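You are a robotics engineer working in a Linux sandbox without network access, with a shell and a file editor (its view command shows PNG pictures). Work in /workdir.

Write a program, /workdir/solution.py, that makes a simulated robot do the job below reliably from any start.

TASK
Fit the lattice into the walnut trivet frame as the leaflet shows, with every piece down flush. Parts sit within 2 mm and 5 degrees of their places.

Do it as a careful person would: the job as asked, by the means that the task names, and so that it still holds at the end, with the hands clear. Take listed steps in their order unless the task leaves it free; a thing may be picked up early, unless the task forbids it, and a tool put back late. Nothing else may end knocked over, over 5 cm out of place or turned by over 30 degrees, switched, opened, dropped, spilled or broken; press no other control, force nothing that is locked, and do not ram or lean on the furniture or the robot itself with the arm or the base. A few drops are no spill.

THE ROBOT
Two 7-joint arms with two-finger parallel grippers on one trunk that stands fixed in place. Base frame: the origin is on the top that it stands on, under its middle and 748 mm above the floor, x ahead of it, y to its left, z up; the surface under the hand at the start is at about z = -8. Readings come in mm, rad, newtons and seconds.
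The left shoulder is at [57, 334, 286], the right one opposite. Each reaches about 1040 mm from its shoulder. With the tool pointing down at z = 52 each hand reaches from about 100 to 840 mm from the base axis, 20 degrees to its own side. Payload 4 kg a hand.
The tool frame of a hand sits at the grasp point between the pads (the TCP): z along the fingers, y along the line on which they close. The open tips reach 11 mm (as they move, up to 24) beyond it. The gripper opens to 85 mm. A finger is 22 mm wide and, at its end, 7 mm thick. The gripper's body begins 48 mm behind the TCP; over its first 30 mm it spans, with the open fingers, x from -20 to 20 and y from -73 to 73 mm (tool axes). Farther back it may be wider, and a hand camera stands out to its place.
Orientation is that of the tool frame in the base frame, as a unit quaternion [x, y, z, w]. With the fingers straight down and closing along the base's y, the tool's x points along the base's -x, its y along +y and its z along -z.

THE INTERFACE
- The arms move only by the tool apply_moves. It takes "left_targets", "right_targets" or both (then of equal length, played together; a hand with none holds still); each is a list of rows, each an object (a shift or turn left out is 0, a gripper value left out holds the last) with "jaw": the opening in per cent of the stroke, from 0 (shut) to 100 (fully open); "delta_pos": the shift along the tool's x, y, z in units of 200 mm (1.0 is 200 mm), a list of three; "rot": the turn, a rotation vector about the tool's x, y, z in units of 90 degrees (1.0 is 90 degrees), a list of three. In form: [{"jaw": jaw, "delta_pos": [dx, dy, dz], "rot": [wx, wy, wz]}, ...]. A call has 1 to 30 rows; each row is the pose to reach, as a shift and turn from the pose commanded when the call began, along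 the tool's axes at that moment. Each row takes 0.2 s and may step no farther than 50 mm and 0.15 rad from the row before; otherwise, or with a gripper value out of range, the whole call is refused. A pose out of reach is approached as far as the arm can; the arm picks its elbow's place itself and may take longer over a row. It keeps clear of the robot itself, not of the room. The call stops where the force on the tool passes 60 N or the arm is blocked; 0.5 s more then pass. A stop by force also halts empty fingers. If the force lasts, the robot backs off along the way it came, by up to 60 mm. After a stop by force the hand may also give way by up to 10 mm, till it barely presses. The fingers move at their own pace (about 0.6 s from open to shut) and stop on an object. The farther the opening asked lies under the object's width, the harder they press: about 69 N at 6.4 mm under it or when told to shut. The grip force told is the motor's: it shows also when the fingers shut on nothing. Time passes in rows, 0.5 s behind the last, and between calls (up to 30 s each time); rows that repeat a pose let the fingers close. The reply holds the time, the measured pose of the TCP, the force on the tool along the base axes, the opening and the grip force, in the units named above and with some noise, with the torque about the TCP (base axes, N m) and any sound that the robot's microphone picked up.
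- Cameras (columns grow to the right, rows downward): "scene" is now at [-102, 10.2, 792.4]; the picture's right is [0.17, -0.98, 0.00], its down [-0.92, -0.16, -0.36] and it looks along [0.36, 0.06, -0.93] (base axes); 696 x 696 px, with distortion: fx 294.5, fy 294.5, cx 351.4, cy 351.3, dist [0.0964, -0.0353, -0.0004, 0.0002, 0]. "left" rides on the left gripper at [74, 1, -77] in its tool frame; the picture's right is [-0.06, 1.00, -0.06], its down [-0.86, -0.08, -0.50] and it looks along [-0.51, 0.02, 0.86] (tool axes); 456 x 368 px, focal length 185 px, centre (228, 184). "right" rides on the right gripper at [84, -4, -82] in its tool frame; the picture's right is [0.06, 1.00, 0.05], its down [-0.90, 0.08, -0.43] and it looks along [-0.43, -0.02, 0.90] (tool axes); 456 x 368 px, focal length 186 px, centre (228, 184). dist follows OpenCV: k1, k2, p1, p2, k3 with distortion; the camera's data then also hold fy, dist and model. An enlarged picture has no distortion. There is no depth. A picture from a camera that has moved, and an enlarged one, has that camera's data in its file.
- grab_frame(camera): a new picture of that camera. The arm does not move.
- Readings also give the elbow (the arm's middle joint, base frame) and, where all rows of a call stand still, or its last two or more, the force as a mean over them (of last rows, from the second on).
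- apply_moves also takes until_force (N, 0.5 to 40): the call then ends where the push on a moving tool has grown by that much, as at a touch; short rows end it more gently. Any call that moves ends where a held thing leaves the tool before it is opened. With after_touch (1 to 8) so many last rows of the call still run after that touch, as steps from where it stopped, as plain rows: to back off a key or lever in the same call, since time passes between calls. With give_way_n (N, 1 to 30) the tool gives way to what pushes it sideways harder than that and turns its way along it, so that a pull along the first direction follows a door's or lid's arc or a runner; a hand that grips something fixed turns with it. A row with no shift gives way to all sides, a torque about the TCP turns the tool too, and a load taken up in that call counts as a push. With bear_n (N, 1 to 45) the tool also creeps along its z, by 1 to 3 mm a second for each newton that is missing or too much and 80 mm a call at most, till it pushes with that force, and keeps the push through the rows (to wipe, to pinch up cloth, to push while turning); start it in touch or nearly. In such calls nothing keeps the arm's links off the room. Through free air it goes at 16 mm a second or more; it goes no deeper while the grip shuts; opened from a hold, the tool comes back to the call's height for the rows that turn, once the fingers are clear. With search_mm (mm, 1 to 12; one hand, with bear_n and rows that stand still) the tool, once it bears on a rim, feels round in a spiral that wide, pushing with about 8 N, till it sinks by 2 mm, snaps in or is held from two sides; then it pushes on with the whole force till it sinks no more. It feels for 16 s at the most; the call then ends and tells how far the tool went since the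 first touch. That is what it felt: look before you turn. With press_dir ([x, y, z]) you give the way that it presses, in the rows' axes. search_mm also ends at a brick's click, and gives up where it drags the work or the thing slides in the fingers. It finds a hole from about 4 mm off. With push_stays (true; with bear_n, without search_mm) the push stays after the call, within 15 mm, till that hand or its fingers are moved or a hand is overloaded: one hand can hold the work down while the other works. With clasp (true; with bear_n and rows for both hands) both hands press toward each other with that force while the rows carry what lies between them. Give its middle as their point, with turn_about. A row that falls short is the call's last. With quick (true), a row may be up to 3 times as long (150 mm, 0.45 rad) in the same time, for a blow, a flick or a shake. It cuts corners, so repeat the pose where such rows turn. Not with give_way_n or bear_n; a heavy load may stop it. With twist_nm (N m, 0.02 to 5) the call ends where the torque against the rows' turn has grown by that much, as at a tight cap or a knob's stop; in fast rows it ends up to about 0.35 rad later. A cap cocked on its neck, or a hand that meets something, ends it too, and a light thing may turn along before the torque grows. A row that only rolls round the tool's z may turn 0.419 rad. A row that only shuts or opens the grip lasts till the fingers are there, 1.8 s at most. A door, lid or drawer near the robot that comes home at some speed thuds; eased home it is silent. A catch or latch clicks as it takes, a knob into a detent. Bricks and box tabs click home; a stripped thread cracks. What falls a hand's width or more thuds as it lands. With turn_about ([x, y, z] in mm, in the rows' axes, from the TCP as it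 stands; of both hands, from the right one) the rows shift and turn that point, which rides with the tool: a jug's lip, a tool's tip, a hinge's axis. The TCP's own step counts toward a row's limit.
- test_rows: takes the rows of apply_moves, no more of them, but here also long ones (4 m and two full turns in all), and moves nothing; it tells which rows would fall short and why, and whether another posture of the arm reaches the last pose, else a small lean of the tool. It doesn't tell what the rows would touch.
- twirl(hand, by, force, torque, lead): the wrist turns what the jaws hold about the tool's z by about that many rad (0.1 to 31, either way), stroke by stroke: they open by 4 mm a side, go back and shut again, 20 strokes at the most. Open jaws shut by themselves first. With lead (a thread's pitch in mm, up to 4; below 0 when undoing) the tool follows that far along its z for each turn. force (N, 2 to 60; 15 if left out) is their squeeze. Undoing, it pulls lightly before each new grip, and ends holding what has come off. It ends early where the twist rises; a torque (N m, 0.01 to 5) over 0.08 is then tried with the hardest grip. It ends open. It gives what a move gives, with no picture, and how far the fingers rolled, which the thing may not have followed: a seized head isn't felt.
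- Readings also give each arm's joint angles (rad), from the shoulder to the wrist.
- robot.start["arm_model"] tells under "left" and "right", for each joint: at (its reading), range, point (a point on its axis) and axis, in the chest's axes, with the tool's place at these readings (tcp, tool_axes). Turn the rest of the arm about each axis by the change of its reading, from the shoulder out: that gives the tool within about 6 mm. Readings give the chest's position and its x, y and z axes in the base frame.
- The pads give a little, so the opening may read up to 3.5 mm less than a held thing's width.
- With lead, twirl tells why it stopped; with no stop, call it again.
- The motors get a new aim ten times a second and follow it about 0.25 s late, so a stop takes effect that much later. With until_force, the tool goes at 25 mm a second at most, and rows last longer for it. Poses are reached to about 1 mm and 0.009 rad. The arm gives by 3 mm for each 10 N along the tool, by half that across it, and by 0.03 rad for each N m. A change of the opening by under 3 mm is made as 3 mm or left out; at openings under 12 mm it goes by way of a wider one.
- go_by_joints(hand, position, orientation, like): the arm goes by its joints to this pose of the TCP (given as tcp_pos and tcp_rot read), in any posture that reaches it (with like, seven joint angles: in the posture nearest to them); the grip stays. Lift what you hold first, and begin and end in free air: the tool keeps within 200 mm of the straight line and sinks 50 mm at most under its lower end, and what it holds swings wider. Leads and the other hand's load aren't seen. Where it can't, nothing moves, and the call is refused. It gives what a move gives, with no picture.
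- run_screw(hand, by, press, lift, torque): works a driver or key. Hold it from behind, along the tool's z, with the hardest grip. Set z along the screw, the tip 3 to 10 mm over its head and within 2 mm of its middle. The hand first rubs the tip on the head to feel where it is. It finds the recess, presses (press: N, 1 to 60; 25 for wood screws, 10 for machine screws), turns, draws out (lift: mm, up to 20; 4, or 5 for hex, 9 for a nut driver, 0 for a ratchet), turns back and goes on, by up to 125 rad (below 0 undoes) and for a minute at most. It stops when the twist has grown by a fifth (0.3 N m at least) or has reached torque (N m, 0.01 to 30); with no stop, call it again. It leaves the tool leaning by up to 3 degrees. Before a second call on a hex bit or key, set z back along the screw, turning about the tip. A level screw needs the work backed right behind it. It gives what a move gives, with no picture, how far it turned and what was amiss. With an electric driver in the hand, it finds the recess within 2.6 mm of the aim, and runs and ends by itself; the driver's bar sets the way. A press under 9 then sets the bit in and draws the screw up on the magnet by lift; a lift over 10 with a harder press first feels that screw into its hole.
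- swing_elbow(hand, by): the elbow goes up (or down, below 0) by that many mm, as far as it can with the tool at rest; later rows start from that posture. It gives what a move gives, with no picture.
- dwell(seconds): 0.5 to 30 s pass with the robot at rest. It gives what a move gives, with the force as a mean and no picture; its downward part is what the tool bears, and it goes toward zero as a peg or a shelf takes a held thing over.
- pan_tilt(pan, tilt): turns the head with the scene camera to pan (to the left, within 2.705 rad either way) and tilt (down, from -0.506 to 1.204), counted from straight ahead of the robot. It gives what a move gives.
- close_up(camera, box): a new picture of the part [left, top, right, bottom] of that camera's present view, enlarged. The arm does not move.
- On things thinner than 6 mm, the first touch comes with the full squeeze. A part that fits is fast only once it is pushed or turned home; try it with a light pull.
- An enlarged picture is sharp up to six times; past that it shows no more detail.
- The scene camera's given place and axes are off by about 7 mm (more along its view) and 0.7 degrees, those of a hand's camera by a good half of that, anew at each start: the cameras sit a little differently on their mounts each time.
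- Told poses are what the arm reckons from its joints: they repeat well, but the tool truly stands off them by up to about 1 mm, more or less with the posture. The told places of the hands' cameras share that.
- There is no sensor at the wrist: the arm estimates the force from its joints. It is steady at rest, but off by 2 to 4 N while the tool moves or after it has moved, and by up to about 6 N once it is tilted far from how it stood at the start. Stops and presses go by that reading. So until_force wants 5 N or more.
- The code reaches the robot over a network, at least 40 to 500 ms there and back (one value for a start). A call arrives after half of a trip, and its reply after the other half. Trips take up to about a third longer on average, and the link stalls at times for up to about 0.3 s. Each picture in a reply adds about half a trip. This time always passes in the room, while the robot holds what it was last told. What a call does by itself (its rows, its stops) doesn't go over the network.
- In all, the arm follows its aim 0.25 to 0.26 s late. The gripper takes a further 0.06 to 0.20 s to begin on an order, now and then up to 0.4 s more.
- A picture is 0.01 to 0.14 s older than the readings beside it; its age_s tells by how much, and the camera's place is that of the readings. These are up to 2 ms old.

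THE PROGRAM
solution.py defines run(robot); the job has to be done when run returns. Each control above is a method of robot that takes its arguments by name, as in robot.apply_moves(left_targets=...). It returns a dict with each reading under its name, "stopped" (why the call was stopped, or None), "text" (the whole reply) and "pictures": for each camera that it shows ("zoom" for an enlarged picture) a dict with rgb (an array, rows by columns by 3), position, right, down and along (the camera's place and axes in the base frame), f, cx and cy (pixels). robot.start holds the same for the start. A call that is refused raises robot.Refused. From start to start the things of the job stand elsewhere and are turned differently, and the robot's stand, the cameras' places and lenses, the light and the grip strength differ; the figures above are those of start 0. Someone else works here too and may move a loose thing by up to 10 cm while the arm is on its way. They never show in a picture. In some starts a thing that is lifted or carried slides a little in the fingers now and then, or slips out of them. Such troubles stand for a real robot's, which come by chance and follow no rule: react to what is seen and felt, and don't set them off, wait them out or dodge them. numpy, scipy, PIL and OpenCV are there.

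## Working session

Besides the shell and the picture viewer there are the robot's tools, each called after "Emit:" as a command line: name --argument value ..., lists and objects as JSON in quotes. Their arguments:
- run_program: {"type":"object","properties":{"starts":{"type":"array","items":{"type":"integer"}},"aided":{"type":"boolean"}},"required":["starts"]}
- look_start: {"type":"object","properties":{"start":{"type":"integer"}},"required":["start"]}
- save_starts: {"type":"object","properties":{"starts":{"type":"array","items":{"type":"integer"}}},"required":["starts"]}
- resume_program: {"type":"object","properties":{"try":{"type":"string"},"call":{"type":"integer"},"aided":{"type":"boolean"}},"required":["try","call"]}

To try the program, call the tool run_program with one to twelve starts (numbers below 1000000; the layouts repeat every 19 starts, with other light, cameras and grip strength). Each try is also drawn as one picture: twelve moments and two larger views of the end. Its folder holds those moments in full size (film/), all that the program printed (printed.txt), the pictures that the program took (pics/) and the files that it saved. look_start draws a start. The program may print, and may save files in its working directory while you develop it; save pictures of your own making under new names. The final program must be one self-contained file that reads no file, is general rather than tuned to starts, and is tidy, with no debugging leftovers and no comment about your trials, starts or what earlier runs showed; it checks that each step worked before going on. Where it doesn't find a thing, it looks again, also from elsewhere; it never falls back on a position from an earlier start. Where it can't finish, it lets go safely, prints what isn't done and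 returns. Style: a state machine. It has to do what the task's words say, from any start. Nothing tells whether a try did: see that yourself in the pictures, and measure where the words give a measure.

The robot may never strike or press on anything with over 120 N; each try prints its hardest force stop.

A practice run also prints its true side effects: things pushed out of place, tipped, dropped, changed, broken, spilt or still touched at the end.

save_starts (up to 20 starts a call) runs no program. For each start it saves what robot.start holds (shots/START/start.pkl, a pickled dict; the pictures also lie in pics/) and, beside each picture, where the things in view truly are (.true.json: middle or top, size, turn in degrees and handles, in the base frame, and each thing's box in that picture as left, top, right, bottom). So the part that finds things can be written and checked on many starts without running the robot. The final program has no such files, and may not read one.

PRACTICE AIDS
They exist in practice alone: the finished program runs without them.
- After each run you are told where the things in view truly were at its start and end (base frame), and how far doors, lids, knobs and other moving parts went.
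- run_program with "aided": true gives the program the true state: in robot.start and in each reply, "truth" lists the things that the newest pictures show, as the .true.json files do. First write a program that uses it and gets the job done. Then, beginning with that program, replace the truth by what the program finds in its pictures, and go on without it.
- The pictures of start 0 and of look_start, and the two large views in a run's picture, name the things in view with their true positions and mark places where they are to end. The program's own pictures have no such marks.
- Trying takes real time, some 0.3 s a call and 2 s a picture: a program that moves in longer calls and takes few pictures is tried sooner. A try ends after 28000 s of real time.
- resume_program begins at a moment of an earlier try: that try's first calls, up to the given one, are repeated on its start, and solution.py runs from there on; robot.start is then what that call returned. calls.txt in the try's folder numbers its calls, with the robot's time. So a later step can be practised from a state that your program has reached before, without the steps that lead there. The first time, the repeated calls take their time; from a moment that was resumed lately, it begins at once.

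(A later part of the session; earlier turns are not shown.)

```bash
cd /workdir && ls src dev && cat dev/build.sh && wc -l src/*.py && grep -n "def swing_to" -A60 src/*.py | head -150
```

```text
dev:
basic.py
build.sh
cal.pkl
calstress.py
chain.py
collect.py
e1.py
ed.py
first.py
gt.pkl
leaf.py
lib.py
lint.py
look.py
mont.py
notch.py
refuse.py
sab.py
stat.py
t1.py
t2.py
t3.py
t4.py
t5.py
t6.py
t7.py
trace.py

src:
00_head.py
10_kin.py
15_shapes.py
16_seats.py
17_robot.py
20_view.py
25_fit.py
30_survey.py
40_rig.py
50_plan.py
60_job.py
#!/bin/bash
# usage: build.sh [extra files appended]; with none, the notes are left out
cd /workdir
python3 - "$@" <<'P'
import glob,sys,re
parts=[open(f).read().strip('\n') for f in sorted(glob.glob('src/*.py'))+sys.argv[1:]]
text='\n\n\n'.join(parts)+'\n'
if not sys.argv[1:]:
    text=re.sub(r'(?m)^ *self\.note\(.*\n','',text)
open('solution.py','w').write(text)
P
python3 -c "import ast;ast.parse(open('/workdir/solution.py').read())" && wc -l solution.py
    69 src/00_head.py
    64 src/10_kin.py
   168 src/15_shapes.py
    35 src/16_seats.py
    81 src/17_robot.py
   104 src/20_view.py
   261 src/25_fit.py
   348 src/30_survey.py
   114 src/40_rig.py
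   371 src/50_plan.py
   457 src/60_job.py
  2072 total
src/40_rig.py:79:    def swing_to(self, q):
src/40_rig.py-80-        """Goes by the joints to a posture; tells whether it got there."""
src/40_rig.py-81-        goal = self.kinematics.forward(q)[0][0]
src/40_rig.py-82-        try:
src/40_rig.py-83-            stopped = self.rig.call("go_by_joints", hand=self.hand, position=goal[:3, 3].tolist(), like=list(q),
src/40_rig.py-84-                                    orientation=Rotation.from_matrix(goal[:3, :3]).as_quat().tolist())
src/40_rig.py-85-        except self.rig.robot.Refused:
src/40_rig.py-86-            return False
src/40_rig.py-87-        return self.arrived(goal, stopped)
src/40_rig.py-88-
src/40_rig.py-89-    def look(self, points, grain):
src/40_rig.py-90-        return replace(self.camera.look(self.tool @ self.mount, points, grain), blockers=self.rig.bulk())
src/40_rig.py-91-
src/40_rig.py-92-
src/40_rig.py-93-class Rig:
src/40_rig.py-94-    """The robot and its latest readings."""
src/40_rig.py-95-
src/40_rig.py-96-    def __init__(self, robot):
src/40_rig.py-97-        self.robot, self.reading, self.calibrated = robot, robot.start, False
src/40_rig.py-98-        self.arms = {hand: Arm(self, hand) for hand in HANDS}
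src/40_rig.py-99-        self.cameras = {"scene": Camera(robot, "scene"), **{hand: arm.camera for hand, arm in self.arms.items()}}
src/40_rig.py-100-        self.head = Camera.pose_of(robot.start["pictures"]["scene"])
src/40_rig.py-101-
src/40_rig.py-102-    def call(self, control, **arguments):
src/40_rig.py-103-        self.reading = getattr(self.robot, control)(**arguments)
src/40_rig.py-104-        return self.reading["stopped"]
src/40_rig.py-105-
src/40_rig.py-106-    def bulk(self):
src/40_rig.py-107-        return [MAST, *(piece for arm in self.arms.values() for piece in arm.bulk())]
src/40_rig.py-108-
src/40_rig.py-109-    def turn_head(self, pan, tilt):
src/40_rig.py-110-        self.call("pan_tilt", pan=pan, tilt=tilt)
src/40_rig.py-111-        self.head = Camera.pose_of(self.robot.grab_frame(camera="scene")["pictures"]["scene"])
src/40_rig.py-112-
src/40_rig.py-113-    def look(self, points, grain):
src/40_rig.py-114-        return replace(self.cameras["scene"].look(self.head, points, grain), blockers=self.bulk())
```

```bash
cd /workdir && dev/build.sh && python3 dev/lint.py; cat src/00_head.py src/10_kin.py src/40_rig.py
```

```text
2076 solution.py
def once __lt__
def once __bool__
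def once stand_back
def once calibrate
def once survey
def once choose
def once inspect
def once hand_over
def once insert
def once recover
def once finish
set()
{'_'}
[]
['# A light thing looks a little wider on a dark ground; such widening must not count as nearness.']
"""Fits the lattice into the walnut trivet frame, in the order that the leaflet shows."""

import collections
import enum
import functools
import heapq
import itertools
from dataclasses import dataclass, field, replace

import cv2
import numpy as np
from scipy import ndimage
from scipy.spatial import ConvexHull
from scipy.spatial.transform import Rotation

HANDS = ("left", "right")
OTHER = {"left": "right", "right": "left"}
SIDE = {"left": 1.0, "right": -1.0}
EX, EY, EZ = np.eye(3)


# ---------------------------------------------------------------- poses (4 x 4 matrices, mm)

def rot(vector):
    return Rotation.from_rotvec(vector).as_matrix()


def rotvec(matrix):
    return Rotation.from_matrix(matrix[..., :3, :3]).as_rotvec()


def pose(position=(0.0, 0.0, 0.0), axes=None):
    out = np.eye(4)
    out[:3, 3] = position
    if axes is not None:
        out[:3, :3] = axes
    return out


def turn(vector):
    return pose(axes=rot(vector))


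def inv(a):
    return pose(-a[:3, :3].T @ a[:3, 3], a[:3, :3].T)


def apply(a, points):
    return np.asarray(points) @ a[:3, :3].T + a[:3, 3]


def unit(v):
    return v / np.maximum(np.linalg.norm(v, axis=-1, keepdims=True), 1e-9)


def heading(a):
    return np.arctan2(a[1, 0], a[0, 0])


def gap(a, b):
    """Distance (mm) and angle (degrees) between two poses."""
    return np.linalg.norm(a[:3, 3] - b[:3, 3]), np.degrees(np.linalg.norm(rotvec(inv(a) @ b)))


FINGERS_DOWN = turn(np.pi * EY)


def tool_down(position, yaw):
    return pose(position) @ turn(yaw * EZ) @ FINGERS_DOWN
# ---------------------------------------------------------------- arm kinematics

class Kinematics:
    """Forward and inverse kinematics of one arm, for many postures at once."""

    def __init__(self, start, hand):
        model = start["arm_model"][hand]
        chest = pose(start["chest position"], np.array(start["chest axes"]).T)
        self.at = np.array(model["at"])
        self.limits = np.array(model["range"])
        self.points = apply(chest, model["point"])
        self.axes = unit(np.array(model["axis"]) @ chest[:3, :3].T)
        self.tool = pose(start[hand + "_tcp_pos"], Rotation.from_quat(start[hand + "_tcp_rot"]).as_matrix())
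        self.cross = np.array([np.cross(np.eye(3), axis) for axis in self.axes])

    def forward(self, q):
        """Tool poses, and each joint's point and axis."""
        q = np.atleast_2d(q) - self.at
        r, t = np.tile(np.eye(3), (len(q), 1, 1)), np.zeros((len(q), 3))
        points, axes = [], []
        for angle, point, axis, k in zip(q.T[:, :, None, None], self.points, self.axes, self.cross):
            points.append(r @ point + t)
            axes.append(r @ axis)
            r = r @ (np.eye(3) + np.sin(angle) * k + (1 - np.cos(angle)) * (k @ k))
            t = points[-1] - r @ point
        tools = np.tile(np.eye(4), (len(q), 1, 1))
        tools[:, :3, :3], tools[:, :3, 3] = r, t
        return tools @ self.tool, np.stack(points, 1), np.stack(axes, 1)

    def solve(self, tools, seeds, hold_roll=False):
        """Postures near the seeds that reach the tool poses, and which of them do."""
        q = np.array(np.broadcast_to(seeds, (len(tools), 7)), float)
        miss = np.full(len(q), np.inf)
        for _ in range(25):
            busy = np.flatnonzero(miss > 0.2)
            if not len(busy):
                break
            now, points, axes = self.forward(q[busy])
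            twist = rotvec(tools[busy, :3, :3] @ now[:, :3, :3].transpose(0, 2, 1))
            error = np.concatenate([tools[busy, :3, 3] - now[:, :3, 3], 300 * twist], 1)
            miss[busy] = np.linalg.norm(error, axis=1)
            jac = np.concatenate([np.cross(axes, now[:, None, :3, 3] - points), 300 * axes], 2)
            if hold_roll:
                jac[:, 2] = 0
            normal = jac.transpose(0, 2, 1) @ jac + 100 * np.eye(6)
            step = (jac @ np.linalg.solve(normal, error[..., None]))[..., 0]
            q[busy] += step / np.maximum(1, np.abs(step).max(1, keepdims=True) / 0.5)
        q = (q + np.pi) % (2 * np.pi) - np.pi
        return q, (miss < 1) & (self.slack(q) > 0.02)

    def slack(self, q):
        return np.minimum(q - self.limits[:, 0], self.limits[:, 1] - q).min(-1)

    def postures(self, tools, roll):
        """Elbow-up postures for the tool poses, with the upper arm rolled as given."""
        wrist = tools @ np.append(apply(inv(self.tool), self.points[5]), 1)
        out = wrist[:, :3] - self.points[0]
        seeds = np.tile([0, 0.5, roll, 1.7, 0, 1.0, 0], (len(tools), 1))
        reached = self.forward(seeds[0])[1][0, 5] - self.points[0]
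        seeds[:, 0] = self.axes[0, 2] * (np.arctan2(out[:, 1], out[:, 0]) - np.arctan2(reached[1], reached[0]))
        rest = self.forward(seeds)[0][:, :3, :3].transpose(0, 2, 1) @ tools[:, :3, :3]
        spin = np.arctan2(rest[:, 1, 0] - rest[:, 0, 1], rest[:, 0, 0] + rest[:, 1, 1])
        seeds[:, 6] = spin * (self.axes[6] @ self.tool[:3, 2])
        return self.solve(tools, seeds, hold_roll=True)
# ---------------------------------------------------------------- driving the robot

def between(a, b, shares):
    twist = rotvec(inv(a) @ b)
    return [pose(a[:3, 3] + t * (b - a)[:3, 3], a[:3, :3] @ rot(t * twist)) for t in shares]


def raised(tools, height):
    return pose(height * EZ) @ tools


class Arm:
    """One arm with its hand and camera. aim is the pose last commanded; load (in tool axes) is held with grip."""

    def __init__(self, rig, hand):
        self.rig, self.hand = rig, hand
        self.kinematics, self.camera = Kinematics(rig.robot.start, hand), Camera(rig.robot, hand)
        self.aim, self.rest, self.load, self.grip = self.tool, self.q, None, None
        self.mount = inv(self.tool) @ Camera.pose_of(rig.robot.start["pictures"][hand])
        balls = self.bulk()[0]
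        self.column = Balls(balls.centres[:7], balls.radii[:7])

    def read(self, name):
        return np.array(self.rig.reading[f"{self.hand}_{name}"], float)

    @property
    def tool(self):
        return pose(self.read("tcp_pos"), Rotation.from_quat(self.read("tcp_rot")).as_matrix())

    @property
    def q(self):
        return self.read("joint angles")

    @property
    def opening(self):
        return float(np.clip(self.read("gripper_width"), self.grip.width if self.load else 0.0, FULL_OPENING))

    @property
    def other(self):
        return self.rig.arms[OTHER[self.hand]]

    def bulk(self, q=None):
        return arm_bulk(self.kinematics, self.q if q is None else q, self.opening, self.tool if q is None else None)

    def held(self):
        return self.load.at(self.tool @ self.load.pose)

    def take(self, part, hold):
        self.load = part.at(inv(self.tool) @ part.pose)
        self.grip = replace(hold, tool=inv(self.load.pose))

    def grips(self, width):
        return max(width - 4.0, 1.5) < self.read("gripper_width") < width + 2.5

    def arrived(self, goal, stopped):
        distance, angle = gap(self.tool, goal)
        there = not stopped and distance < 2.5 and angle < 1.5
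        way = (goal - self.aim)[:3, 3]
        short = between(self.aim, goal, [(self.tool - self.aim)[:3, 3] @ way / max(way @ way, 1.0)])[0]
        self.aim = goal if there else short if max(gap(short, self.tool)) < 1.5 else self.tool
        return there

    def move(self, goal, step=40.0, **options):
        """Goes straight to the goal; tells whether it got there."""
        distance, angle = gap(self.aim, goal)
        count = int(max(distance, 5.5 * angle) / step) + 1
        path = between(self.aim, goal, np.arange(1, count + 1) / count)
        for first in range(0, len(path), 30):
            leg = path[first:first + 30]
            rows = [{"delta_pos": (row[:3, 3] / 200).tolist(), "rot": (rotvec(row) / (np.pi / 2)).tolist()}
                    for row in inv(self.aim) @ leg]
            if not self.arrived(leg[-1], self.rig.call("apply_moves", **{self.hand + "_targets": rows}, **options)):
                return False
        return True

    def set_jaws(self, opening):
        self.rig.call("apply_moves", **{self.hand + "_targets": [{"jaw": 100 * opening / FULL_OPENING}] * 2})

    def swing_to(self, q):
        """Goes by the joints to a posture; tells whether it got there."""
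        goal = self.kinematics.forward(q)[0][0]
        try:
            stopped = self.rig.call("go_by_joints", hand=self.hand, position=goal[:3, 3].tolist(), like=list(q),
                                    orientation=Rotation.from_matrix(goal[:3, :3]).as_quat().tolist())
        except self.rig.robot.Refused:
            return False
        return self.arrived(goal, stopped)

    def look(self, points, grain):
        return replace(self.camera.look(self.tool @ self.mount, points, grain), blockers=self.rig.bulk())


class Rig:
    """The robot and its latest readings."""

    def __init__(self, robot):
        self.robot, self.reading, self.calibrated = robot, robot.start, False
        self.arms = {hand: Arm(self, hand) for hand in HANDS}
        self.cameras = {"scene": Camera(robot, "scene"), **{hand: arm.camera for hand, arm in self.arms.items()}}
        self.head = Camera.pose_of(robot.start["pictures"]["scene"])

    def call(self, control, **arguments):
        self.reading = getattr(self.robot, control)(**arguments)
        return self.reading["stopped"]

    def bulk(self):
        return [MAST, *(piece for arm in self.arms.values() for piece in arm.bulk())]

    def turn_head(self, pan, tilt):
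        self.call("pan_tilt", pan=pan, tilt=tilt)
        self.head = Camera.pose_of(self.robot.grab_frame(camera="scene")["pictures"]["scene"])

    def look(self, points, grain):
        return replace(self.cameras["scene"].look(self.head, points, grain), blockers=self.bulk())
```

```bash
cd /workdir && cat src/60_job.py
```

```text
# ---------------------------------------------------------------- the job

class Setback(Exception):
    """A step that didn't work."""


def require(condition, trouble):
    if not condition:
        raise Setback(trouble)


State = enum.Enum("State", "FIND_FRAME STAND_BACK CALIBRATE SURVEY CHOOSE DRAG PICK INSPECT HAND_OVER INSERT "
                           "PRESS PUT_DOWN RECOVER FINISH DONE")

STEPS_PER_SEAT = 90
SETBACKS_PER_HOLD = 3
SETBACKS_PER_SPOT = 5
MOST_SEARCHES = 4
MOST_BUMPS = 5
SLIDES = sorted({*itertools.product((0, 4, -4, 9, -9), (0, 4), (0, 5, -5, 10, -10)),
                 *itertools.product((0, 4, -4), (0,), range(-60, 61, 5))}, key=np.linalg.norm)
WIGGLES = ((0, 0), (1, 0), (-1, 0), (0, 1), (0, -1), (1, -1), (1, 1), (-1, 1), (-1, -1), (-2, 0), (2, 0))


class Job:
    """The state machine. Each state is the method of its name, which returns the next state."""

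    def __init__(self, robot):
        self.rig, self.troubles = Rig(robot), (Setback, robot.Refused, cv2.error, ValueError, LookupError)
        self.arms = list(self.rig.arms.values())
        self.scene = self.planner = self.way = self.shift = None
        self.failed_picks, self.failed_handovers, self.jammed, self.in_the_way, self.bumps = [], [], [], [], []
        self.setbacks_with_load, self.searches, self.surveyed = 0, 0, False

    def run(self):
        state, steps, most_fitted = State.FIND_FRAME, 0, 0
        while state is not State.DONE:
            try:
                state = getattr(self, state.name.lower())()
            except self.troubles as trouble:
                print(f"{state.name}: {trouble}")
                state = State.RECOVER
            fitted = len(self.scene.fitted) if self.scene else 0
            steps, most_fitted = 0 if fitted > most_fitted else steps + 1, max(fitted, most_fitted)
            hopeless = steps >= STEPS_PER_SEAT or len(self.bumps) >= MOST_BUMPS or self.searches > MOST_SEARCHES
            if hopeless and state is not State.DONE:
                state = State.FINISH

    # ------------------------------------------------------------ shared steps

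    @property
    def seat(self):
        return next((seat for seat in self.scene.seats if not seat.part), None)

    def seat_for(self, part):
        """The next seat, if the part is to go straight there."""
        clear = all(stray is part or stray not in self.scene.loose for stray in self.in_the_way)
        return self.seat if clear and part.kind == self.seat.kind else None

    def plan_fetch(self, parts):
        """Settles the way to get one of the parts, and gives the state that does it; None if there is no way."""
        ways = [self.planner.pickup(arm, part, self.seat_for(part), self.failed_picks)
                for arm in self.arms for part in parts]
        self.way = min(filter(None, ways), default=NO_WAY, key=lambda way: (
            way.cost + 0.4 * (way.arm is not self.arm) + 3 * count_at(self.scene.unconfirmed, way.part)))
        if not self.way or len(self.failed_picks) >= 4:
            for part in parts:
                way, self.shift = self.planner.drag(part, self.seat_for(part))
                if way:
                    self.way, self.failed_picks = way, []
                    return State.DRAG
        return State.PICK if self.way else None

    def travel(self, arm, q):
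        barred = []
        while len(barred) < 4 and len(self.bumps) < MOST_BUMPS \
                and (route := self.planner.route(arm, q, barred + self.bumps)):
            if all(self.swing(arm, via, barred) for via in route):
                return
        raise Setback(f"the {arm.hand} arm has no clear way")

    def swing(self, arm, q, barred):
        """One leg of a route. If it fails the arm goes back and the leg is barred, for good if it met something."""
        start, there = arm.q, arm.swing_to(q)
        self.check_load(arm)
        if not there:
            moved = np.abs(arm.q - start).max() > 0.02
            (self.bumps if moved and self.rig.reading["stopped"] else barred).append((start, q))
            if moved:
                arm.swing_to(start)
        return there

    def park(self, arm):
        if np.abs(arm.q - arm.rest).max() > 0.3 or gap(arm.tool, arm.kinematics.forward(arm.rest)[0][0])[0] > 10:
            self.travel(arm, arm.rest)
        if not arm.load and arm.opening < FULL_OPENING - 5:
            arm.set_jaws(FULL_OPENING)

    def set_out(self, way):
        """Takes the other arm clear and brings the way's arm to where its approach begins."""
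        self.park(way.arm.other)
        self.arm = way.arm
        self.arm.set_jaws(way.opening)
        self.travel(self.arm, way.q)

    def views_from(self, arm, q, points, grain):
        """A view of the points from the posture, if there is a posture and a way to it."""
        if q is None or not self.planner.route(arm, q):
            return []
        self.travel(arm, q)
        return [arm.look(points, grain)]

    def close_views(self, arm, points):
        return [arm.look(points, 0.25), self.rig.look(points, 0.5), arm.other.look(points, 0.5)]

    def measure_frame(self, views, others):
        """Fits the frame to the first view, and the other views to the frame."""
        fit = Fit(self.scene.frame, views, spread((3, 3, 1.5), (0.3, 0.3, 1)), [*others, *self.scene.fitted],
                  [FIXED] + [spread(1.5, 0.1)] * (len(views) - 1)).align(3).refine(1.5, 1.0, 0.6)
        self.note("frame", fit, np.array(fit.supports()), inv(self.scene.frame.pose) @ fit.body.pose)
        require(fit.support() > 0.45, "the frame isn't seen where it was")
        return fit

    def measure_load(self, views, view_doubt):
        """Finds how the part lies in the fingers, in which it may have slid and turned."""
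        arm, part = self.arm, self.arm.held()
        squeezed = np.abs(arm.load.pose[1, :3]) > 0.7
        doubt = spread(np.where(squeezed, 0.7, 3), np.where(squeezed, 4, 1.0))
        tips = arm.tool @ pose((tip_reach(arm.opening) - 4) * EZ)
        fits = []
        for x, z, swing in SLIDES:
            start = tips @ pose((x, 0, z), rot(swing / part.shape.half[0] * EY)) @ inv(tips) @ part.pose
            fit = Fit(part.at(start), views, doubt, view_doubt=[FIXED] + [view_doubt] * (len(views) - 1))
            fits.append((end_support(fit.refine(3, 2, 1.2, 0.8, 0.5)), fit))
            if fits[-1][0] > 0.72:
                break
        support, fit = max(fits, key=lambda item: item[0])
        self.note("load", fit, support, len(fits), notch_evidence(fit), inv(part.pose) @ fit.body.pose)
        require(support > 0.5, "the part isn't seen in the fingers")
        require(notch_evidence(fit) > -4, "the part's notches are on its other side")
        arm.take(fit.body, arm.grip)

    @staticmethod
    def check_load(arm):
        require(not arm.load or arm.grips(arm.grip.width), "the part slipped out of the fingers")

    def close_on(self, way, part):
        """Shuts the fingers; tells whether they hold the part, and opens them again if not."""
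        arm = way.arm
        arm.set_jaws(0)
        if not arm.grips(way.hold.width):
            arm.set_jaws(max(way.opening, arm.opening + 6))
            return False
        off_centre = apply(inv(arm.tool), part.centre)[1] * arm.tool[:3, 1]
        arm.take(part.at(pose(-off_centre) @ part.pose), way.hold)
        self.arm = arm
        return True

    @staticmethod
    def let_go(arm, play, distance):
        """Opens the fingers a little and draws them off the part."""
        away = pose(distance * arm.held().pose[:3, :3] @ arm.grip.outward)
        arm.set_jaws(max(arm.grip.width + play, RELEASE_OPENING))
        arm.load = None
        arm.move(away @ arm.aim, step=12)

    # ------------------------------------------------------------ states

    def find_frame(self):
        """Lifts the hands out of the head's view and looks round for the frame, the table and the leaflet."""
        self.searches += 1
        for arm in self.arms:
            arm.move(raised(arm.aim, max(440 - arm.aim[2, 3], 0)))
        for pan, tilt in ((0.0, 1.1), (0.3, 0.95), (-0.3, 0.95), (0.0, 1.2)):
            self.rig.turn_head(pan, tilt)
            view = self.rig.look(SURROUNDINGS, 1.1)
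            if (found := find_frame(view)) and (fit := fit_jig(*found, [view])).support() > 0.45:
                self.scene = Scene(Kit(found[1] * fit.scale), fit.body.pose, fit.views)
                self.planner = Planner(self.rig, self.scene)
                self.note("first", fit, fit.support(), self.scene.table.pose, self.scene.table.half, self.scene.leaflet.pose)
                return State.STAND_BACK
        print("The frame can't be found.")
        return State.FINISH

    def stand_back(self):
        """Gives each arm a place to wait that suits this room."""
        for arm in self.arms:
            lookout = self.planner.lookout(arm)
            arm.rest = arm.q if lookout is None else lookout
            self.note("rest", None, arm.rest, arm.kinematics.forward(arm.rest)[0][0])
        for arm in sorted(self.arms, key=lambda arm: not self.planner.route(arm, arm.rest)):
            self.park(arm)
        return State.CALIBRATE

    def calibrate(self):
        """Views of the frame from several sides tell its size and place, and how the cameras sit on their mounts."""
        jig, views = self.scene.jig, []
        for arm in self.arms:
            out = jig.centre - arm.kinematics.points[0]
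            for yaw, tilt in ((-1.3, 0.0), (1.3, -0.4), (1.3, 0.5)):
                facing = tool_down(jig.centre, np.arctan2(out[1], out[0]) + np.pi + SIDE[arm.hand] * yaw)
                tools = np.array([facing @ turn(share * tilt * EY) @ pose((-30, 0, -distance))
                                  for distance in (150, 200, 260) for share in (1, 0.5)])
                q = self.planner.clear_posture(arm, tools, np.arange(len(tools)))
                views += self.views_from(arm, q, jig.corners(15), 0.4)
            self.park(arm)
        views = [eye.look(jig.corners(30), 0.6) for eye in (self.rig, *self.arms)] + views
        frame_pose, scale = jig.pose, self.scene.kit.scale
        for count in (3, len(views), len(views)):
            fit = fit_jig(frame_pose, scale, views[:count])
            frame_pose, scale = fit.body.pose, scale * fit.scale
            views = [replace(view, pose=view.pose @ fit.mount(view.camera)) for view in views]
        self.note("cal", fit, np.array(fit.supports()), scale, frame_pose)
        require(min(map(fit.support, self.rig.cameras)) > 0.55, "the cameras don't agree on the frame")
        for view in views[:3]:
            self.rig.cameras[view.camera].correction = inv(view.told) @ view.pose
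        self.scene.set_frame(Kit(scale), frame_pose)
        self.rig.calibrated = True
        return State.SURVEY

    def survey(self):
        """Looks over the whole table, and from further places if parts are missing."""
        scene = self.scene
        for arm in (self.arm, self.arm.other):
            self.park(arm)
        whole = scene.table.spots((-1.05, 0, 1.05), (-1.05, 0, 1.05))
        views = [eye.look(whole, 0.65) for eye in (self.rig, *self.arms)]
        fit = Fit(scene.jig, views, FIXED, scene.fitted, spread(0.7, 0.08)).refine(2, 1, 0.7)
        if fit.support() < 0.4:
            return State.FIND_FRAME
        views = fit.views
        scene.find_fixtures(views)
        complete = scene.take_stock(views)
        self.note("survey", fit, np.array(fit.supports()), len(scene.loose))
        spots = [scene.jig.centre, 170 * EX, *sorted(scene.table.spots((-0.62, 0, 0.62), 0.5), key=np.linalg.norm)]
        for pair in np.reshape(spots, (-1, 2, 3)):
            if not complete:
                for spot in pair:
                    arm = self.rig.arms["left" if spot[1] > 0 else "right"]
                    q = self.planner.viewpoint(arm, spot + 400 * EZ, spot)
                    views = views + self.views_from(arm, q, spot + block(320, 320, (0,)), 0.6)
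                    self.park(arm)
                complete = scene.take_stock(views)
                self.note("more", None, len(scene.loose))
        self.surveyed = True
        return State.CHOOSE

    def choose(self):
        """Picks the part to handle next: first what lies in the way of the lattice, then one for the next seat."""
        scene, seat = self.scene, self.seat
        if seat is None:
            return State.FINISH if self.surveyed else State.SURVEY
        for part in scene.loose:
            if seat.has_entered(scene.frame.pose, part) and not count_at(self.jammed, part):
                self.jammed.append(part.pose)
                scene.loose.remove(part)
                return State.PRESS
        self.in_the_way = scene.strays()
        if state := self.plan_fetch(self.in_the_way):
            return state
        self.in_the_way, matching = [], [part for part in scene.loose if part.kind == seat.kind]
        if state := self.plan_fetch(matching):
            return state
        if not self.surveyed:
            return State.SURVEY
        print(f"No part for the {seat.name} can be {'reached' if matching else 'found'}.")
        return State.FINISH

    def drag(self):
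        """Draws a part out from where the fingers can't get round it."""
        arm, tool, self.surveyed = self.way.arm, self.way.target, False
        self.set_out(self.way)
        arm.move(raised(tool, 6), until_force=6)
        arm.move(raised(tool, -4), step=1.2, until_force=6)
        self.note("drag", None, self.shift, inv(tool) @ arm.tool)
        require(abs(arm.tool[2, 3] - tool[2, 3]) < 3, "the finger didn't come down on the part")
        arm.move(pose(self.shift) @ arm.aim, step=4, bear_n=5)
        self.note("dragged", None, inv(tool) @ arm.tool)
        arm.move(raised(arm.aim, HOVER), step=12)
        return State.SURVEY

    def pick(self):
        """Looks at the part from just above it, then takes it."""
        way, self.surveyed = self.way, False
        arm, hold, part = way.arm, way.hold, way.part
        self.failed_picks.append((arm.hand, way.target @ hold.tool))
        self.set_out(way)
        fit = self.scene.refit(part, [arm.look(part.corners(15), 0.3), self.rig.look(part.corners(15), 0.5)])
        self.note("pre", fit, end_support(fit), inv(part.pose) @ fit.body.pose)
        if end_support(fit) < 0.45:
            self.scene.unconfirmed.append(part.pose)
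            raise Setback("the part isn't where it was")
        if gap(part.pose, fit.body.pose)[1] > 20:
            part.pose = fit.body.pose
            return State.CHOOSE
        target = fit.body.pose @ inv(part.pose) @ way.target
        require(arm.move(target @ hold.backed_off(32), step=20), "the hand didn't get over the part")
        if arm.move(target @ hold.backed_off(4 * hold.to_ground), until_force=7) and hold.to_ground:
            arm.move(target @ hold.backed_off(-3), step=1.2, until_force=6)
        self.note("at", None, inv(target @ hold.tool) @ arm.tool)
        require(gap(arm.tool, target @ hold.backed_off(-1))[0] < 3.8, "the fingers met something on the way down")
        require(self.close_on(way, part.at(target)), "the fingers didn't close on the part")
        self.scene.loose.remove(part)
        self.setbacks_with_load, self.failed_handovers = 0, []
        arm.move(raised(arm.aim, HOVER), step=15)
        self.check_load(arm)
        return State.INSPECT

    def inspect(self):
        """Looks at the part in the fingers, and decides whether this hold will do."""
        arm = self.arm
        self.measure_load(self.close_views(arm, arm.held().corners(22)), spread(1, 0.08))
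        if not self.seat_for(arm.load):
            return State.PUT_DOWN
        self.way = self.planner.seatings(arm, [arm.grip], self.seat)[0]
        return State.INSERT if self.way else State.HAND_OVER

    def hand_over(self):
        """Passes the part to the other hand, which takes it the way it has to go in."""
        giver, taker = self.arm, self.arm.other
        ways = self.planner.handover(giver, self.seat, self.failed_handovers)
        require(ways, "the hands have no place to meet")
        give, take = ways
        self.failed_handovers.append(take.hold)
        self.note("meet", None, give.target, take.hold.tool, giver.grip.tool)
        self.travel(giver, give.q)
        taker.set_jaws(take.opening)
        self.travel(taker, take.q)
        self.check_load(giver)
        self.measure_load(self.close_views(taker, giver.held().corners(22)), spread(1, 0.08))
        part = giver.held()
        if not (taker.move(part.pose @ take.hold.backed_off(40), step=20)
                and taker.move(part.pose @ take.hold.tool, until_force=7) and self.close_on(take, part)):
            taker.move(part.pose @ take.hold.backed_off(HOVER), step=15)
            self.park(taker)
            raise Setback("the other hand didn't get hold of the part")
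        self.note("both", None, giver.read("ft_force"))
        self.let_go(giver, 10, HOVER)
        self.park(giver)
        self.check_load(taker)
        return State.INSPECT

    def insert(self):
        """Measures the part against the frame just above its seat, and lowers it in."""
        arm, scene, height = self.arm, self.scene, self.scene.kit.height
        self.park(arm.other)
        self.travel(arm, self.way.q)
        arm.move(raised(self.way.target @ arm.grip.tool, height + 16), step=20)
        self.check_load(arm)
        views = self.close_views(arm, np.concatenate([scene.frame.corners(8), arm.held().corners(15)]))
        fit = self.measure_frame(views, [arm.held()])
        self.measure_load(fit.views, spread(0.2, 0.01))
        tool = self.seat.nearest(fit.body.pose, self.way.target) @ arm.grip.tool
        lifts = np.arange(0.0, height - 3)
        rooms = self.planner.hand_room(np.array([raised(tool, lift) for lift in lifts]), RELEASE_OPENING,
                                       [fit.body, *scene.fitted])
        goal = raised(tool, lifts[rooms < 1.2].max(initial=-0.5) + 1)
        require(arm.move(raised(tool, height + 4), step=8), "the hand didn't get over the seat")
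        for x, y in WIGGLES:
            aside = pose(1.3 * self.way.target[:3, :2] @ (x, y))
            if x or y:
                arm.move(aside @ raised(tool, arm.tool[2, 3] - tool[2, 3] + 2), step=2)
            there = arm.move(aside @ goal, step=2, until_force=8)
            self.note("down", None, there, inv(tool) @ goal, inv(tool) @ arm.tool)
            self.check_load(arm)
            if there or arm.tool[2, 3] - tool[2, 3] < 0.35 * height:
                break
        else:
            raise Setback("the part doesn't go into its seat")
        self.let_go(arm, 0, 34)
        return State.PRESS

    def press(self):
        """Feels the rim's height with a finger tip, presses the part down to it and looks that it is in place."""
        scene, seat, kit, self.surveyed = self.scene, self.seat, self.scene.kit, False
        part = Body(kit.parts[seat.kind], scene.frame.pose @ seat.pose, seat.kind)
        tops = apply(part.pose, kit.press_spots[seat.kind]) + kit.height / 2 * EZ
        rims = sorted(apply(scene.frame.pose, kit.rim_spots), key=lambda spot: np.linalg.norm(spot - tops[0]))
        for rim, arm in itertools.product(rims, (self.arm, self.arm.other)):
            if way := self.planner.fingertip(arm, [rim, *tops], part):
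                break
        require(way, "no hand can press the part")
        self.set_out(way)
        heights = []
        for tool in (pose(point - rim) @ way.target for point in (rim, *tops)):
            arm.move(raised(tool, 20))
            for force in (12, 30):
                arm.move(raised(tool, -2 - force / 3), step=2, until_force=force)
                if not heights or arm.tool[2, 3] - heights[0] < 0.7:
                    break
            heights.append(arm.tool[2, 3])
            self.note("press", None, inv(tool) @ arm.tool)
            arm.move(raised(tool, 20 if len(heights) <= len(tops) else HOVER))
        proud = max(heights[1:]) - heights[0]
        corners = scene.frame.corners(8)
        frame = self.measure_frame([arm.look(corners, 0.35), self.rig.look(corners, 0.6)], [part])
        part = part.at(frame.body.pose @ seat.pose)
        fit = Fit(part, frame.views, spread((2, 2, 0.5), (0.5, 1, 3)), [frame.body, *scene.fitted], FIXED)
        distance, angle = gap(part.pose, fit.refine(2, 1, 0.6).body.pose)
        self.note("seated", fit, fit.support(), proud, inv(part.pose) @ fit.body.pose)
        require(fit.support() > 0.5 and distance < 1.8 and angle < 4, f"the {seat.name} isn't seen in its place")
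        require(abs(proud) < 1.5, f"the {seat.name} is {proud:.1f} mm off the rim's height")
        print(f"The {seat.name} is in.")
        seat.part, self.failed_picks, self.jammed = part, [], []
        return State.CHOOSE

    def put_down(self):
        """Sets the part on a clear spot of the table or, failing that, on what is below it."""
        arm = self.arm
        if self.setbacks_with_load < SETBACKS_PER_SPOT:
            self.park(arm.other)
            if way := self.planner.free_spot(arm):
                self.travel(arm, way.q)
        lowest = arm.held().corners()[:, 2].min()
        arm.move(raised(arm.aim, self.scene.table_z - 3 - lowest), step=3, until_force=6)
        self.let_go(arm, 8, HOVER)
        return State.SURVEY

    def recover(self):
        """Gets the hands up off the work, then goes on from what they hold."""
        if not self.rig.calibrated:
            return State.FIND_FRAME
        for arm in self.arms:
            if arm.load and not arm.grips(arm.grip.width):
                arm.load = None
                arm.set_jaws(max(arm.opening + 6, RELEASE_OPENING))
            clear = self.planner.way_up(arm, self.scene.frame.centre[2] + 70)
            if gap(clear, arm.aim)[0] > 3:
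                arm.move(clear, step=12)
        if not self.arm.load:
            return State.SURVEY
        self.setbacks_with_load += 1
        return State.INSPECT if self.setbacks_with_load < SETBACKS_PER_HOLD else State.PUT_DOWN

    def finish(self):
        """Lets go, takes the hands clear and tells what isn't done."""
        if self.scene is None:
            print("Not done: nothing is fitted.")
            return State.DONE
        for _ in range(SETBACKS_PER_SPOT + 2):
            try:
                if self.arm.load:
                    self.put_down()
                for arm in (self.arm, self.arm.other):
                    self.park(arm)
                break
            except self.troubles as trouble:
                print(f"FINISH: {trouble}")
                self.setbacks_with_load += 1
        missing = [seat.name for seat in self.scene.seats if not seat.part]
        print("Not done: " + ", ".join(missing) + "." if missing else "Done: every piece is in and down flush.")
        return State.DONE


def run(robot):
    Job(robot).run()
```

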